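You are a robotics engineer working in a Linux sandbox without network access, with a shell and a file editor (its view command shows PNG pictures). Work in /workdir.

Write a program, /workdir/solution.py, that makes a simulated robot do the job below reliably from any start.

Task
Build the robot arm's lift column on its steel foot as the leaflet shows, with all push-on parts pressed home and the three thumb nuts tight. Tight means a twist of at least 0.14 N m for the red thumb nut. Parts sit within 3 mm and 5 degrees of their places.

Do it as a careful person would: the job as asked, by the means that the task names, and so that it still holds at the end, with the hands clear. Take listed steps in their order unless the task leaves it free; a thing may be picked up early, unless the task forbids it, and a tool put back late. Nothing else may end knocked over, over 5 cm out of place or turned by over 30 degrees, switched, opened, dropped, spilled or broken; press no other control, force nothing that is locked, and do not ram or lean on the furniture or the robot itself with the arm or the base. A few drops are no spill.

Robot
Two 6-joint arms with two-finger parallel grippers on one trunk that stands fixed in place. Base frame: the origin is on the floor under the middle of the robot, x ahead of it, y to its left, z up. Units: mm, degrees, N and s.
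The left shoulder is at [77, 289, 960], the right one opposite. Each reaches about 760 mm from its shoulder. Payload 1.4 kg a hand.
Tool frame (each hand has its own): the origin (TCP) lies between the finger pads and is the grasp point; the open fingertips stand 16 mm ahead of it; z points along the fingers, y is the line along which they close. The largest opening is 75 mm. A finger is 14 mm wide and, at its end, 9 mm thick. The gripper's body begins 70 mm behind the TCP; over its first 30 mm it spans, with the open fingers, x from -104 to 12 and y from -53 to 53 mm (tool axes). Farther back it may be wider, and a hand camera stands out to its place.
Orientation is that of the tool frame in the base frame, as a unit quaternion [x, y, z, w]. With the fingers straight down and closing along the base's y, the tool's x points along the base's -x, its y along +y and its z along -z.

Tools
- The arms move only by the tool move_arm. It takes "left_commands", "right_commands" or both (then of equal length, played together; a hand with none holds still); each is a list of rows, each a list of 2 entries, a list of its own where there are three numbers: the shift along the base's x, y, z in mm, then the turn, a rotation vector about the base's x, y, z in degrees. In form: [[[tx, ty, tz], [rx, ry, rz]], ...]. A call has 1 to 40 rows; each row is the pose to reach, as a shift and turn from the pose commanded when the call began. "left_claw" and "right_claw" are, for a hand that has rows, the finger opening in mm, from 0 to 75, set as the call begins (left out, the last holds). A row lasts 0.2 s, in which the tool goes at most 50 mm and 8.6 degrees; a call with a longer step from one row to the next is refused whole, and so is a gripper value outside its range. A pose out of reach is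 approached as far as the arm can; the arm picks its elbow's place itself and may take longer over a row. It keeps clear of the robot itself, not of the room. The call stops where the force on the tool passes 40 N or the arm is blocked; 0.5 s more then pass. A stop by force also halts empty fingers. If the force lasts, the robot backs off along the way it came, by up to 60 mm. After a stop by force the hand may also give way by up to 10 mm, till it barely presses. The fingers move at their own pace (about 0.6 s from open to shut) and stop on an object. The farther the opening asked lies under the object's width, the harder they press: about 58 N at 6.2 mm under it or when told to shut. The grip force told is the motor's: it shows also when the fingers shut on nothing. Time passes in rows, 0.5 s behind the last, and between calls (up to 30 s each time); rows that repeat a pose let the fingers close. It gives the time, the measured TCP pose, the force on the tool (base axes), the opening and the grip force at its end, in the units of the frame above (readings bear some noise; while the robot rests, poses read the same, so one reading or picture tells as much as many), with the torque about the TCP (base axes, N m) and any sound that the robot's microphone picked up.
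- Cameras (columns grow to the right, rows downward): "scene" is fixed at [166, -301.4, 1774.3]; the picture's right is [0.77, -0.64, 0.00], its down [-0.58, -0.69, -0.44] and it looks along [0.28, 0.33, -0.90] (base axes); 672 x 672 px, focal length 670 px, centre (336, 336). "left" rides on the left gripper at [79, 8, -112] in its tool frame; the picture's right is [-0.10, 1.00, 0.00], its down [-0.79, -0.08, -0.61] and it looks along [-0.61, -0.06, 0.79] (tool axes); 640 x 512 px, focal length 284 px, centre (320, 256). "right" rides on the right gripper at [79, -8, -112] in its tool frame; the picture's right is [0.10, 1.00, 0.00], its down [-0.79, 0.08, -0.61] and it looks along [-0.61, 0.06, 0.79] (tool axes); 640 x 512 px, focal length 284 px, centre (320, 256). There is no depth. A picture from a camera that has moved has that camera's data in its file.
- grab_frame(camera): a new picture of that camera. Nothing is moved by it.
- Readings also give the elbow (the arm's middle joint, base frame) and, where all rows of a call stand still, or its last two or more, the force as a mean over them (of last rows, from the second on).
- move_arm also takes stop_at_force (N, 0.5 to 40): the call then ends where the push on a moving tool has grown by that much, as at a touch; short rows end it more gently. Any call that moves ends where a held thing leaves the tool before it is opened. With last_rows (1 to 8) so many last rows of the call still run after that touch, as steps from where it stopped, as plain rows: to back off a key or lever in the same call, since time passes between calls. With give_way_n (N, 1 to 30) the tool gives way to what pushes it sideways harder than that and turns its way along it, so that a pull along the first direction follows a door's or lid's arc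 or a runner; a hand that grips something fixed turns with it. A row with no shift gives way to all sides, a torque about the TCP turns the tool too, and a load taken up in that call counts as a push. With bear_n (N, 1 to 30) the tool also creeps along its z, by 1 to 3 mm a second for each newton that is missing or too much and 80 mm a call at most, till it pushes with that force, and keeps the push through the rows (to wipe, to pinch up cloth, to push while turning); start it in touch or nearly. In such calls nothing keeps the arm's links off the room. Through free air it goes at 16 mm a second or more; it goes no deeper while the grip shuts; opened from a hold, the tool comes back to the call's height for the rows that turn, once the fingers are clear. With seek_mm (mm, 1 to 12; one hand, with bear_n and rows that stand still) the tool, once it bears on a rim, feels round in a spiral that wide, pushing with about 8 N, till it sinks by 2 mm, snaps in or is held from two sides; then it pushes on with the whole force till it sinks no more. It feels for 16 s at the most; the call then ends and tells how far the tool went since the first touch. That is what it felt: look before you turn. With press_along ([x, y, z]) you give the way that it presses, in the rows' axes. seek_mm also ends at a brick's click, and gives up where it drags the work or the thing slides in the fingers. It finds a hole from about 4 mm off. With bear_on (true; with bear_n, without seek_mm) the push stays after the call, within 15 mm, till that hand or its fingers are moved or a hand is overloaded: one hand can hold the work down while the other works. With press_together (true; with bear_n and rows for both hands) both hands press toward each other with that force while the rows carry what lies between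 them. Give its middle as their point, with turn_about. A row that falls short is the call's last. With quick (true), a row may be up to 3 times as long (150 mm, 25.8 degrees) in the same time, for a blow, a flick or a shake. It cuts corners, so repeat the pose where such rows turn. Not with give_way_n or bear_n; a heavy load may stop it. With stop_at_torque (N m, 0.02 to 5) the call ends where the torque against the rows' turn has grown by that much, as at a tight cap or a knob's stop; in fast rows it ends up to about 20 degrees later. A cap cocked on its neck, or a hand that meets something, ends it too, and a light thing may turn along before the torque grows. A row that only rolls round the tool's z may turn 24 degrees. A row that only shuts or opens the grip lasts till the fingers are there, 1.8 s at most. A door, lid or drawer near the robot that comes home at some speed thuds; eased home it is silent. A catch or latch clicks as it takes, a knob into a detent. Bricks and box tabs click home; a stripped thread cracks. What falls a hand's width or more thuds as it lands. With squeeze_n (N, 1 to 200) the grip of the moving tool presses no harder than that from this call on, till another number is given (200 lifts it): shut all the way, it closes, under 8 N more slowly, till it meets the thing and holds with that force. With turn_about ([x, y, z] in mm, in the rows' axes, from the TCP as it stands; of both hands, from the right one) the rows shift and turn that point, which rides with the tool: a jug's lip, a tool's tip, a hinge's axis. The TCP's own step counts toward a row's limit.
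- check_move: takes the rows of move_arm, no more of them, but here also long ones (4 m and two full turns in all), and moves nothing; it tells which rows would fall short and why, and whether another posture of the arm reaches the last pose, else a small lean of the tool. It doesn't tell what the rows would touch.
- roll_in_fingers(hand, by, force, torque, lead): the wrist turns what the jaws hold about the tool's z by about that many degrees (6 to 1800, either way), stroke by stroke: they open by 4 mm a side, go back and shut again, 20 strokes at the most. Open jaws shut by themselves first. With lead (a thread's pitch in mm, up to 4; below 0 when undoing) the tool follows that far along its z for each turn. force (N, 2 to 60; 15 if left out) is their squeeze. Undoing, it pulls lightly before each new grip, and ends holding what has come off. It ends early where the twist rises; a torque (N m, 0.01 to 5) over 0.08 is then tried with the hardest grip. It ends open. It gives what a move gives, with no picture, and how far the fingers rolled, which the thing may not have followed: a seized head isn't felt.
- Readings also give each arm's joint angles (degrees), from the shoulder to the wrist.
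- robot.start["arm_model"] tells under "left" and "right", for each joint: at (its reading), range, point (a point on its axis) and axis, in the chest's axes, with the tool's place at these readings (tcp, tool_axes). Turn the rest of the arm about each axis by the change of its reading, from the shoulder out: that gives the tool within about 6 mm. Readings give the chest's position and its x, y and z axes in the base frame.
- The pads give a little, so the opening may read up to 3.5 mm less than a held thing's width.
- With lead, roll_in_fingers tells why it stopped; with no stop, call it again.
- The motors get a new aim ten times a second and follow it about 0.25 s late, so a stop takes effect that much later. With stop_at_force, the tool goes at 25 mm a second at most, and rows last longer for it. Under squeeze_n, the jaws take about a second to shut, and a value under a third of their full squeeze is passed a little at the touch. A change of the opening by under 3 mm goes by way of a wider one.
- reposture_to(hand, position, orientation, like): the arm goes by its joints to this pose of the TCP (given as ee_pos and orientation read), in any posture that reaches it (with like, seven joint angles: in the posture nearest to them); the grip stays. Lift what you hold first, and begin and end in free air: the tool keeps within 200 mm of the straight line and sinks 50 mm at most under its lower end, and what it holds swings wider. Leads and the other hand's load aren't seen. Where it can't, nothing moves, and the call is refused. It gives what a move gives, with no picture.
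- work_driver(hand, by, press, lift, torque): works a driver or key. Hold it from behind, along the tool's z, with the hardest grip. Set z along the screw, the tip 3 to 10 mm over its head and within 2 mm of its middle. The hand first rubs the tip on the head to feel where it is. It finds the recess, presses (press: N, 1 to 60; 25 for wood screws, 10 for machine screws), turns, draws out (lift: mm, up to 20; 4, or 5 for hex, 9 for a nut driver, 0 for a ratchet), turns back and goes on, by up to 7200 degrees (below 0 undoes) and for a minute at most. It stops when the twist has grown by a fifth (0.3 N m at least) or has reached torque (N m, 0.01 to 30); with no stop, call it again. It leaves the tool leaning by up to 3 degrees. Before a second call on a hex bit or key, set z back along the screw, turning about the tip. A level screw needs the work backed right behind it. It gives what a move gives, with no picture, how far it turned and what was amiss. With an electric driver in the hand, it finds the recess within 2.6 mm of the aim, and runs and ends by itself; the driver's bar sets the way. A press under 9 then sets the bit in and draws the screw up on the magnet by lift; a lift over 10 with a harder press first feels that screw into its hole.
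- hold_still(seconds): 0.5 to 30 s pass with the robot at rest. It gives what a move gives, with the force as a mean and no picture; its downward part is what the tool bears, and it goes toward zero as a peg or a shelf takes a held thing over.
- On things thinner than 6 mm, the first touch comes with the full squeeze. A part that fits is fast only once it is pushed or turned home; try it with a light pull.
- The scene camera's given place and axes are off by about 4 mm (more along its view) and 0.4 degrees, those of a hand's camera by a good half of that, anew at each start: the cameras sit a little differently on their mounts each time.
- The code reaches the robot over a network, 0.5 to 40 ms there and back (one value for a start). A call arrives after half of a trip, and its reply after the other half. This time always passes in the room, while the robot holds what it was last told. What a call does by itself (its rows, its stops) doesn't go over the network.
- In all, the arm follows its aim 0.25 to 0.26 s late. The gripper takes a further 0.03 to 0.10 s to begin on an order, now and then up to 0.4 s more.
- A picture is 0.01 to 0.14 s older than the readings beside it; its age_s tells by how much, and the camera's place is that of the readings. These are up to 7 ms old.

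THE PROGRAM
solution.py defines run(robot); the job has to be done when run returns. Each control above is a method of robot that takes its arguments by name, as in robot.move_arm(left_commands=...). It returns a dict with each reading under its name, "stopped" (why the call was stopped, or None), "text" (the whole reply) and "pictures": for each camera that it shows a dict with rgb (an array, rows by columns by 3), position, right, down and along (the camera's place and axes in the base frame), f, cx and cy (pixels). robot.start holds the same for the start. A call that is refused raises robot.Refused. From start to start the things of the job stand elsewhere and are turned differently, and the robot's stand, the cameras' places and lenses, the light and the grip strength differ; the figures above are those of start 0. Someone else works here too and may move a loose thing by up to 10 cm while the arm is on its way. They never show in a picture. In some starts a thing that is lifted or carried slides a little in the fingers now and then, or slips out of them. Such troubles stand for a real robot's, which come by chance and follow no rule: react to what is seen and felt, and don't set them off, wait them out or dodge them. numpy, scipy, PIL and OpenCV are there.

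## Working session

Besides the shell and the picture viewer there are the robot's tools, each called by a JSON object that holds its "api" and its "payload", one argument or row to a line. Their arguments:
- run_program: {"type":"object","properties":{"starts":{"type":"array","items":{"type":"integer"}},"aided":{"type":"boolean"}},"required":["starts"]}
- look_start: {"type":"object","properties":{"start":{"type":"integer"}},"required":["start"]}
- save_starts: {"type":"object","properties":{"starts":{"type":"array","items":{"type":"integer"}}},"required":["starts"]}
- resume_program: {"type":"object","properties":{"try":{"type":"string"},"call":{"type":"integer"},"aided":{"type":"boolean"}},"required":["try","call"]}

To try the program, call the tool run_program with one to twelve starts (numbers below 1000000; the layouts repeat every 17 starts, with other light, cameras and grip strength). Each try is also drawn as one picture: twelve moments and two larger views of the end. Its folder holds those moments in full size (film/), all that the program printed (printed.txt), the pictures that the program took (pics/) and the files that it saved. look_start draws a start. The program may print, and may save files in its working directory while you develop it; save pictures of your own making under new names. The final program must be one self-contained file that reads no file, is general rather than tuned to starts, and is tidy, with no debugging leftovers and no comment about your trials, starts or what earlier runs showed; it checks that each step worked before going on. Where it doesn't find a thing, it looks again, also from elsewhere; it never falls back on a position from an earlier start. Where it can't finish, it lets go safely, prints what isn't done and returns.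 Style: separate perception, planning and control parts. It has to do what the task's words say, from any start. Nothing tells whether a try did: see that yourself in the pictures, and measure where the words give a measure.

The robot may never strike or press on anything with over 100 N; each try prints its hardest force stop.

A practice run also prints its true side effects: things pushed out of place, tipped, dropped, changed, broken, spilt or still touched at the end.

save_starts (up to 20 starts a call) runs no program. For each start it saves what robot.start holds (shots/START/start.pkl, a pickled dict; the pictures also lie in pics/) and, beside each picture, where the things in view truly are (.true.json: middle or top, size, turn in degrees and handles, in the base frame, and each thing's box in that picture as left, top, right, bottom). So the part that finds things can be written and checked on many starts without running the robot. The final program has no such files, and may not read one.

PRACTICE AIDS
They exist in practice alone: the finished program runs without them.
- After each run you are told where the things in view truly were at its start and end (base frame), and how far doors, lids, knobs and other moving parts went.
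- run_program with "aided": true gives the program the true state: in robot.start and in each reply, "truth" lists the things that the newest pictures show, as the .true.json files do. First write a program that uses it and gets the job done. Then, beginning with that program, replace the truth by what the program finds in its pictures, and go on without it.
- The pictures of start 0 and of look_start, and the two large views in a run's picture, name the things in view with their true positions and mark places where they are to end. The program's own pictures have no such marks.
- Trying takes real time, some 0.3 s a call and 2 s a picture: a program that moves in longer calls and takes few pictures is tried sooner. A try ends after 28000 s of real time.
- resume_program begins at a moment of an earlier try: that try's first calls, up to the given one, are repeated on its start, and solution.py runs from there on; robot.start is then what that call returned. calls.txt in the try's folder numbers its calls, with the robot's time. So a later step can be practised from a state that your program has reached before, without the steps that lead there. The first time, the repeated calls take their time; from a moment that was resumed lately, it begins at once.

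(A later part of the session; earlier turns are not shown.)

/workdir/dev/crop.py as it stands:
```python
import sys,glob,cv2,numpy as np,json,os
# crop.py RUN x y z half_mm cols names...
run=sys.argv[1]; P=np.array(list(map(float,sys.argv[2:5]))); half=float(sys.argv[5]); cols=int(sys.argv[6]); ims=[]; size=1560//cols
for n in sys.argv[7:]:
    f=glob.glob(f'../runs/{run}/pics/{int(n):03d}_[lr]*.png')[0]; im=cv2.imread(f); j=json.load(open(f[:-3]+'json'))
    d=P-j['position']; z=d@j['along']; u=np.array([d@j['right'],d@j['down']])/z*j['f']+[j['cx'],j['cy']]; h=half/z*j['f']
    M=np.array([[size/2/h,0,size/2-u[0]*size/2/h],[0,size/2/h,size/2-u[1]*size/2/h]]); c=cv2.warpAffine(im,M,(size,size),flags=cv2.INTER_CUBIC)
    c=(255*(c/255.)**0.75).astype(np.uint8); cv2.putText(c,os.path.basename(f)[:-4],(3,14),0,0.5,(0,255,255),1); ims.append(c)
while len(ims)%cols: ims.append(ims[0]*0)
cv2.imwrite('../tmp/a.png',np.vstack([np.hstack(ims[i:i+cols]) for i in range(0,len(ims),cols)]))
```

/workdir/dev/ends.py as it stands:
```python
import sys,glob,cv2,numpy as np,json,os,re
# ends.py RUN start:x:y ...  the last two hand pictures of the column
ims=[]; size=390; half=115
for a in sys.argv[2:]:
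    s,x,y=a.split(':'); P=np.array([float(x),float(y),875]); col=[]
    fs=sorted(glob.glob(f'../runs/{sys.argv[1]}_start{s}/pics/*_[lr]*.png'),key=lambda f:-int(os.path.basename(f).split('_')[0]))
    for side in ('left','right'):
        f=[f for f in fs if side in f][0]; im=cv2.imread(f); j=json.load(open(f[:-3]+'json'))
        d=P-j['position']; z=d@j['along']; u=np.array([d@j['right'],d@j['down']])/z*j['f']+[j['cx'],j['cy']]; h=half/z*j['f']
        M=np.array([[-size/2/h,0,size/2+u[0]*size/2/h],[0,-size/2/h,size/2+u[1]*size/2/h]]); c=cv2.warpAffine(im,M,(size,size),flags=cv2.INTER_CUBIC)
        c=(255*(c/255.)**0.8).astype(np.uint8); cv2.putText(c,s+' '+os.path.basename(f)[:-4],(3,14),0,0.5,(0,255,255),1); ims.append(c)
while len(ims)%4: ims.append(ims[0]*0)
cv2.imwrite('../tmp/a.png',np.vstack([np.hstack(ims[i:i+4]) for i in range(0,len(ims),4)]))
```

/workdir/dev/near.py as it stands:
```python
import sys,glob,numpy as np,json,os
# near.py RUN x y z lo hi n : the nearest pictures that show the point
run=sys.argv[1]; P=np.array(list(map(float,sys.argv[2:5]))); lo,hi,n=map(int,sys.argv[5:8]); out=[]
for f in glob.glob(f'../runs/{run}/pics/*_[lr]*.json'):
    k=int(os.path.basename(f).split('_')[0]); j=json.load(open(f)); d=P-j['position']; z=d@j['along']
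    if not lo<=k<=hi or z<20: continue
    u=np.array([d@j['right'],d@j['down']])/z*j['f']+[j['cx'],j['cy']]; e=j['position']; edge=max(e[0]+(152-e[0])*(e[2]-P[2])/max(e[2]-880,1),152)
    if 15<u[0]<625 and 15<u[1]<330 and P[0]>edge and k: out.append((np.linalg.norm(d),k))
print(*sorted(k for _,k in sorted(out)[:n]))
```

{"api": "run_program", "payload": {
  "starts": [142,150,151,156]
}}

```text
start 142: the program ran to its end; ended at 1505 s after 767 calls; force stops 0; side effects: none; picture: runs/042_start142/film.png
truly, at the start (base frame, mm): column foot middle [405.0, 110.0, 838.0], turned -90.0 degrees; stepper motor middle [526.0, 45.0, 772.0], turned 130.0 degrees; orange carriage middle [419.0, 304.0, 751.0], turned -91.0 degrees; blue micro servo middle [412.0, -222.0, 758.0], turned 137.0 degrees; white top plate middle [567.0, 273.0, 749.0], turned -92.0 degrees; red-sealed ball bearing middle [425.0, -33.0, 746.0], turned 57.0 degrees; black bump stop middle [585.0, -91.0, 750.0], turned 135.0 degrees; flanged rod bearing middle [727.0, -213.0, 760.0], turned -154.0 degrees; black bump stop middle [351.0, -51.0, 750.0], turned 5.0 degrees; flanged rod bearing middle [557.0, 140.0, 760.0], turned 21.0 degrees; black bump stop middle [355.0, -216.0, 750.0], turned -174.0 degrees; flanged rod bearing middle [481.0, -80.0, 760.0], turned -145.0 degrees; blue shaft coupler middle [511.0, -216.0, 754.0], turned 33.0 degrees; threaded spindle middle [593.0, 5.0, 815.0], turned -90.0 degrees; limit switch module middle [510.0, -169.0, 755.0], turned 142.0 degrees; yellow pinion middle [558.0, -209.0, 749.0], turned -162.0 degrees
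truly, at the end (base frame, mm): column foot middle [405.0, 110.0, 838.0], turned -90.0 degrees; stepper motor middle [397.0, 110.0, 780.0], turned -90.0 degrees; orange carriage middle [408.0, 110.0, 842.0], turned -90.0 degrees; blue micro servo middle [349.0, 110.0, 857.0], turned 90.0 degrees; white top plate middle [430.0, 109.0, 924.0], turned -90.0 degrees; red-sealed ball bearing middle [400.0, 110.0, 931.0], turned 133.0 degrees; flanged rod bearing middle [401.0, 168.0, 853.0], turned -163.0 degrees; black bump stop middle [458.0, 109.0, 825.0], turned -144.0 degrees; flanged rod bearing middle [400.0, 52.0, 853.0], turned 81.0 degrees; black bump stop middle [400.0, 52.0, 825.0], turned -132.0 degrees; flanged rod bearing middle [458.0, 110.0, 853.0], turned -80.0 degrees; threaded spindle middle [400.0, 110.0, 881.0], turned -96.0 degrees; limit switch module middle [348.0, 110.0, 811.0], turned 90.0 degrees; yellow pinion middle [349.0, 110.0, 875.0], turned -167.0 degrees; purple hand wheel middle [400.0, 110.0, 952.0], turned 120.0 degrees; red thumb nut middle [400.0, 52.0, 933.0], turned 93.0 degrees
Trouble with the thumb nut: it slipped out of the fingers.
The lift column is built.

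start 150: the program ran to its end; ended at 1385 s after 863 calls; force stops 0; side effects: none; picture: runs/042_start150/film.png
truly, at the start (base frame, mm): column foot middle [435.0, 9.0, 838.0], turned -89.0 degrees; stepper motor middle [594.0, 101.0, 772.0], turned 74.0 degrees; orange carriage middle [409.0, 267.0, 751.0], turned 0.0 degrees; blue micro servo middle [606.0, -158.0, 758.0], turned 91.0 degrees; white top plate middle [568.0, 223.0, 749.0], turned -93.0 degrees; red-sealed ball bearing middle [643.0, -235.0, 746.0], turned -52.0 degrees; black bump stop middle [346.0, 160.0, 750.0], turned 90.0 degrees; flanged rod bearing middle [434.0, -151.0, 760.0], turned 9.0 degrees; black bump stop middle [407.0, -215.0, 750.0], turned 135.0 degrees; flanged rod bearing middle [545.0, -203.0, 760.0], turned 116.0 degrees; black bump stop middle [340.0, -284.0, 750.0], turned -7.0 degrees; flanged rod bearing middle [507.0, -302.0, 760.0], turned -45.0 degrees; blue shaft coupler middle [345.0, -105.0, 754.0], turned 170.0 degrees; threaded spindle middle [593.0, -45.0, 815.0], turned -90.0 degrees; limit switch module middle [552.0, -123.0, 755.0], turned 53.0 degrees; yellow pinion middle [449.0, -319.0, 748.0], turned -29.0 degrees
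truly, at the end (base frame, mm): column foot middle [435.0, 9.0, 838.0], turned -89.0 degrees; stepper motor middle [427.0, 8.0, 780.0], turned -89.0 degrees; orange carriage middle [438.0, 9.0, 842.0], turned -89.0 degrees; blue micro servo middle [379.0, 8.0, 857.0], turned 91.0 degrees; white top plate middle [568.0, 223.0, 749.0], turned -93.0 degrees; red-sealed ball bearing middle [643.0, -235.0, 746.0], turned -52.0 degrees; black bump stop middle [488.0, 10.0, 825.0], turned 25.0 degrees; flanged rod bearing middle [488.0, 10.0, 853.0], turned -53.0 degrees; flanged rod bearing middle [429.0, 67.0, 853.0], turned 97.0 degrees; black bump stop middle [432.0, -49.0, 825.0], turned 168.0 degrees; flanged rod bearing middle [432.0, -49.0, 853.0], turned -11.0 degrees; threaded spindle middle [431.0, 8.0, 881.0], turned -70.0 degrees; limit switch module middle [378.0, 8.0, 811.0], turned 91.0 degrees; yellow pinion middle [449.0, -328.0, 749.0], turned 117.0 degrees; purple hand wheel middle [578.0, -283.0, 752.0], turned -10.0 degrees; red thumb nut middle [563.0, 41.0, 748.0], turned -13.0 degrees
Trouble with the pinion: the fingers have missed it.
Trouble with the pinion: it doesn't find its way in.
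Trouble with the pinion: it doesn't find its way in.
Trouble with the pinion: it has been moved.
Trouble with the pinion: it doesn't find its way in.
Stopped at the pinion: it failed time and again: it doesn't find its way in.
Not fitted: pinion, top plate, ball bearing, thumb nut, thumb nut, thumb nut, hand wheel.

start 151: the program ran to its end; ended at 1781 s after 1001 calls; force stops 0; side effects: none; picture: runs/042_start151/film.png
truly, at the start (base frame, mm): column foot middle [448.0, 10.0, 838.0], turned -90.0 degrees; stepper motor middle [591.0, 58.0, 772.0], turned -87.0 degrees; orange carriage middle [426.0, 225.0, 751.0], turned -101.0 degrees; blue micro servo middle [485.0, -245.0, 758.0], turned -70.0 degrees; white top plate middle [572.0, 225.0, 749.0], turned -90.0 degrees; red-sealed ball bearing middle [336.0, 37.0, 746.0], turned -31.0 degrees; black bump stop middle [390.0, -123.0, 750.0], turned -33.0 degrees; flanged rod bearing middle [589.0, -139.0, 760.0], turned -82.0 degrees; black bump stop middle [333.0, -242.0, 750.0], turned -23.0 degrees; flanged rod bearing middle [394.0, -255.0, 760.0], turned -103.0 degrees; black bump stop middle [385.0, -198.0, 750.0], turned 64.0 degrees; flanged rod bearing middle [565.0, -229.0, 760.0], turned -137.0 degrees; blue shaft coupler middle [486.0, -104.0, 754.0], turned -7.0 degrees; threaded spindle middle [593.0, -45.0, 815.0], turned -90.0 degrees; limit switch module middle [721.0, -289.0, 755.0], turned 32.0 degrees; yellow pinion middle [339.0, -71.0, 749.0], turned 93.0 degrees
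truly, at the end (base frame, mm): column foot middle [448.0, 10.0, 838.0], turned -90.0 degrees; stepper motor middle [440.0, 10.0, 780.0], turned -90.0 degrees; orange carriage middle [451.0, 10.0, 842.0], turned -90.0 degrees; blue micro servo middle [392.0, 10.0, 857.0], turned -90.0 degrees; white top plate middle [473.0, 11.0, 924.0], turned -90.0 degrees; red-sealed ball bearing middle [444.0, 11.0, 931.0], turned -45.0 degrees; black bump stop middle [444.0, -48.0, 825.0], turned -87.0 degrees; flanged rod bearing middle [443.0, 68.0, 853.0], turned -97.0 degrees; flanged rod bearing middle [501.0, 10.0, 853.0], turned -126.0 degrees; black bump stop middle [444.0, 68.0, 825.0], turned 94.0 degrees; flanged rod bearing middle [443.0, -48.0, 853.0], turned -135.0 degrees; blue shaft coupler middle [444.0, 10.0, 810.0], turned -120.0 degrees; threaded spindle middle [444.0, 10.0, 881.0], turned -71.0 degrees; limit switch module middle [391.0, 10.0, 811.0], turned 88.0 degrees; yellow pinion middle [392.0, 10.0, 875.0], turned 63.0 degrees; purple hand wheel middle [444.0, 10.0, 952.0], turned 164.0 degrees
Trouble with the pinion: it doesn't find its way in.
The lift column is built.

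start 156: the program ran to its end; ended at 1464 s after 697 calls; force stops 0; side effects: none; picture: runs/042_start156/film.png
truly, at the start (base frame, mm): column foot middle [286.0, 44.0, 838.0], turned -93.0 degrees; stepper motor middle [426.0, 81.0, 772.0], turned 123.0 degrees; orange carriage middle [239.0, 251.0, 751.0], turned 102.0 degrees; blue micro servo middle [424.0, -302.0, 758.0], turned -12.0 degrees; white top plate middle [426.0, 227.0, 749.0], turned -90.0 degrees; red-sealed ball bearing middle [442.0, -190.0, 746.0], turned 120.0 degrees; black bump stop middle [362.0, -320.0, 750.0], turned 137.0 degrees; flanged rod bearing middle [197.0, -275.0, 760.0], turned -63.0 degrees; black bump stop middle [280.0, -114.0, 750.0], turned 11.0 degrees; flanged rod bearing middle [254.0, -260.0, 760.0], turned -12.0 degrees; black bump stop middle [297.0, -312.0, 750.0], turned -37.0 degrees; flanged rod bearing middle [369.0, -91.0, 760.0], turned 91.0 degrees; blue shaft coupler middle [261.0, -177.0, 754.0], turned -107.0 degrees; threaded spindle middle [443.0, -45.0, 815.0], turned -90.0 degrees; yellow pinion middle [219.0, -79.0, 749.0], turned 128.0 degrees; purple hand wheel middle [381.0, -172.0, 752.0], turned 100.0 degrees
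truly, at the end (base frame, mm): column foot middle [287.0, 44.0, 838.0], turned -93.0 degrees; stepper motor middle [278.0, 45.0, 780.0], turned -93.0 degrees; orange carriage middle [289.0, 44.0, 842.0], turned -93.0 degrees; blue micro servo middle [230.0, 47.0, 857.0], turned 87.0 degrees; white top plate middle [311.0, 43.0, 924.0], turned -93.0 degrees; red-sealed ball bearing middle [282.0, 44.0, 931.0], turned 169.0 degrees; flanged rod bearing middle [285.0, 102.0, 853.0], turned 78.0 degrees; black bump stop middle [340.0, 42.0, 825.0], turned 75.0 degrees; flanged rod bearing middle [279.0, -13.0, 853.0], turned -82.0 degrees; blue shaft coupler middle [282.0, 44.0, 810.0], turned 17.0 degrees; threaded spindle middle [282.0, 44.0, 881.0], turned -63.0 degrees; limit switch module middle [230.0, 47.0, 811.0], turned 87.0 degrees; yellow pinion middle [230.0, 47.0, 875.0], turned 82.0 degrees; purple hand wheel middle [282.0, 44.0, 952.0], turned 139.0 degrees; red thumb nut middle [339.0, 41.0, 933.0], turned 172.0 degrees; red thumb nut middle [279.0, -14.0, 933.0], turned 16.0 degrees
The lift column is built.
```

```bash
cd /workdir/dev; cmp ../solution.py ../runs/042_start150/solution.py && echo same; timeout 25 python ends.py 042 142:400:110 150:431:8 151:444:10 156:282:44; cp ../tmp/a.png ../tmp/e1.png; timeout 25 python ends.py 040 128:348:175 130:349:34 138:501:8 140:347:-32; cp ../tmp/a.png ../tmp/e2.png; N=$(timeout 20 python near.py 042_start150 379 8 878 650 2000 200); echo $N; timeout 25 python crop.py 042_start150 379 8 876 45 6 $(echo $N | tr ' ' '\n' | awk 'NR%4<2' | tail -36 | head -24)
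```

```text
same
650 665 666 669 670 696 697 724 727 778 796 797 800 801 828 829 855 907
```

View /workdir/tmp/e1.png

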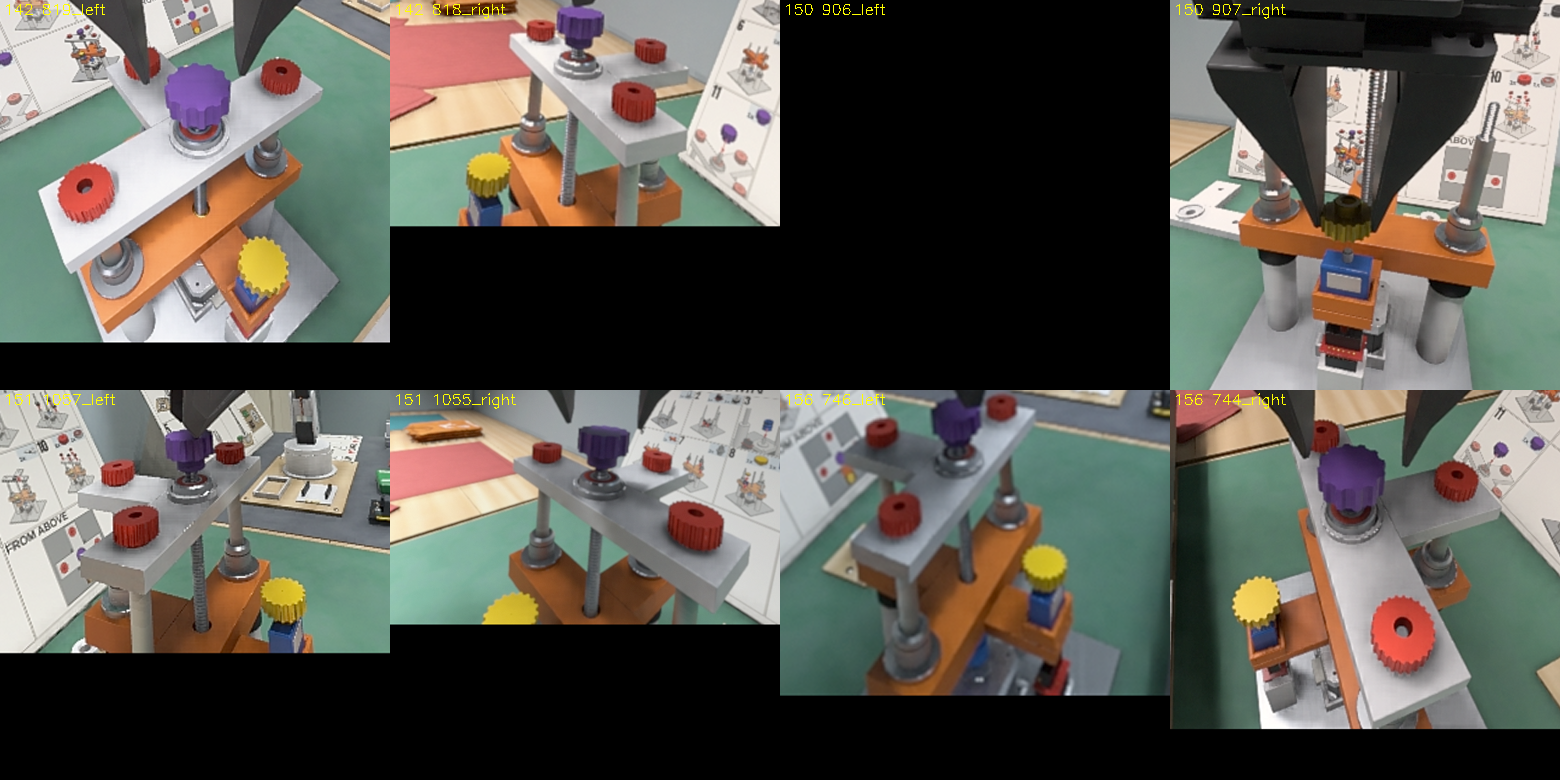

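View /workdir/tmp/e2.png

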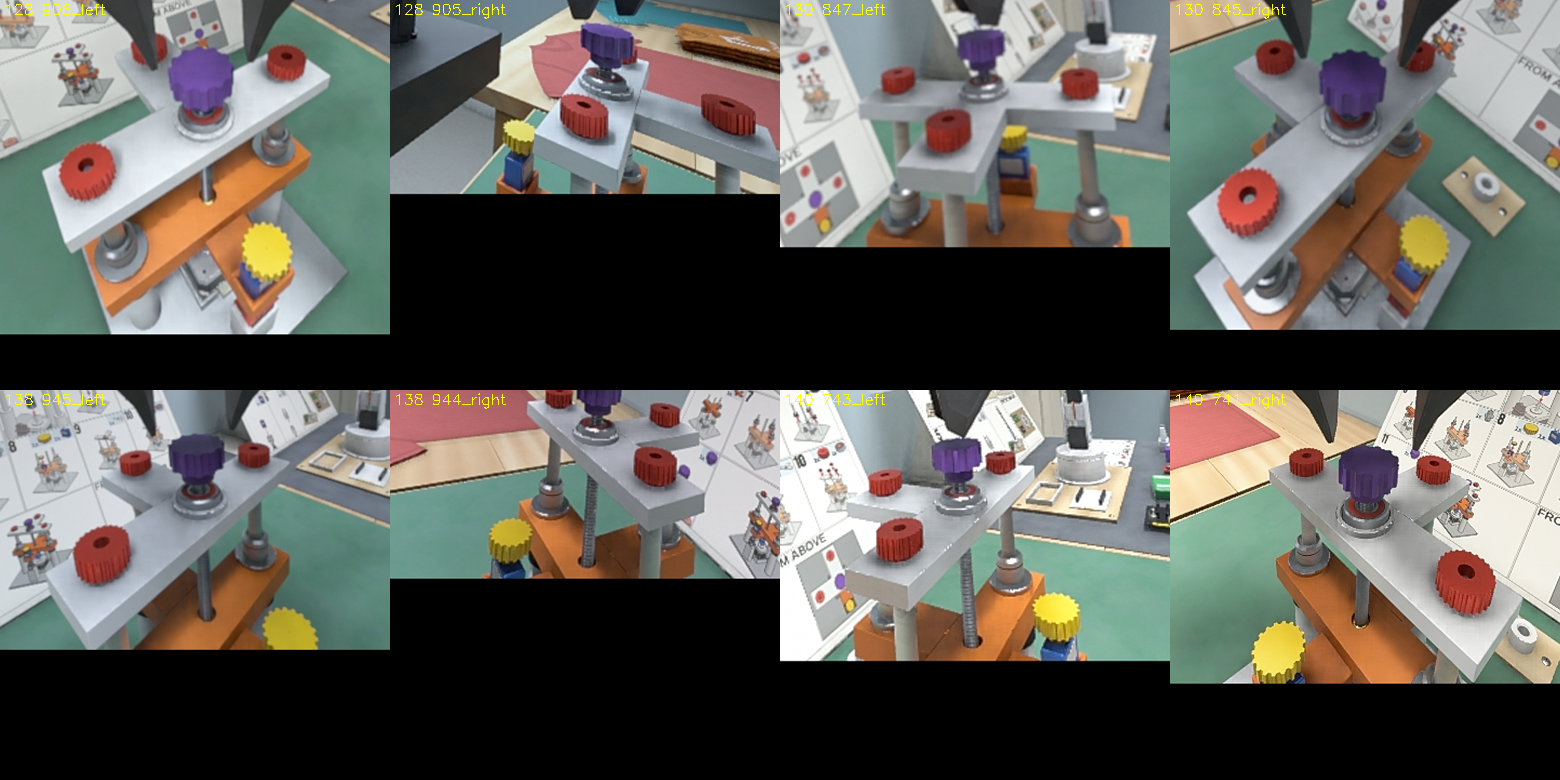

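View /workdir/tmp/a.png

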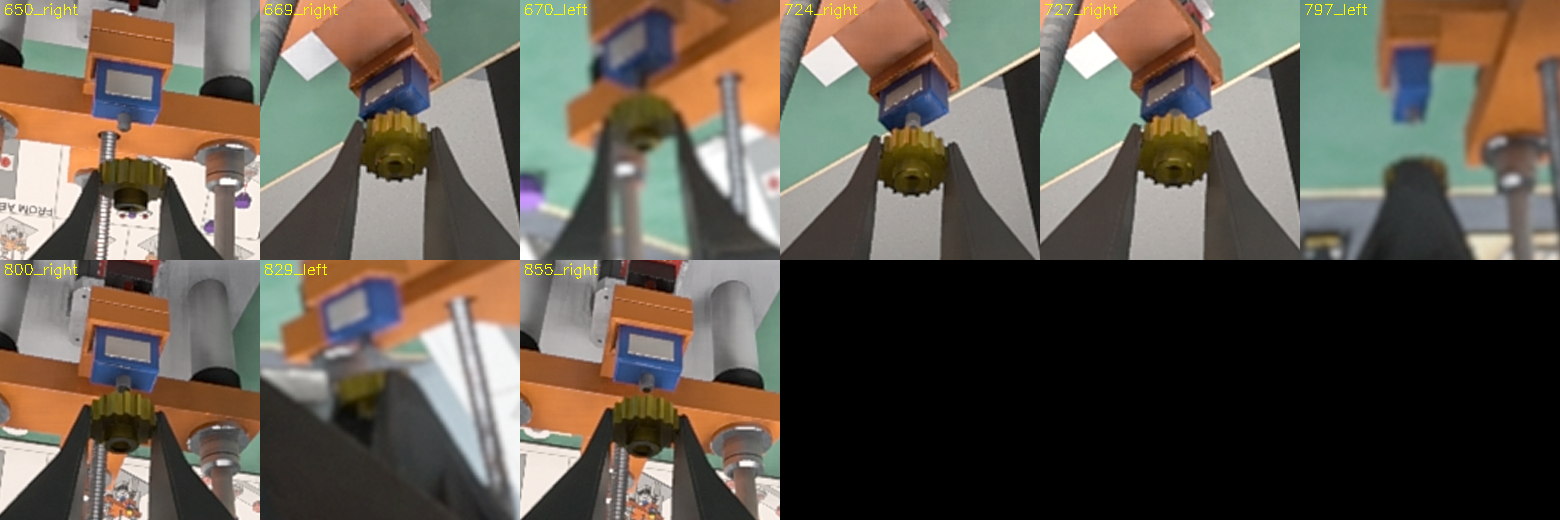

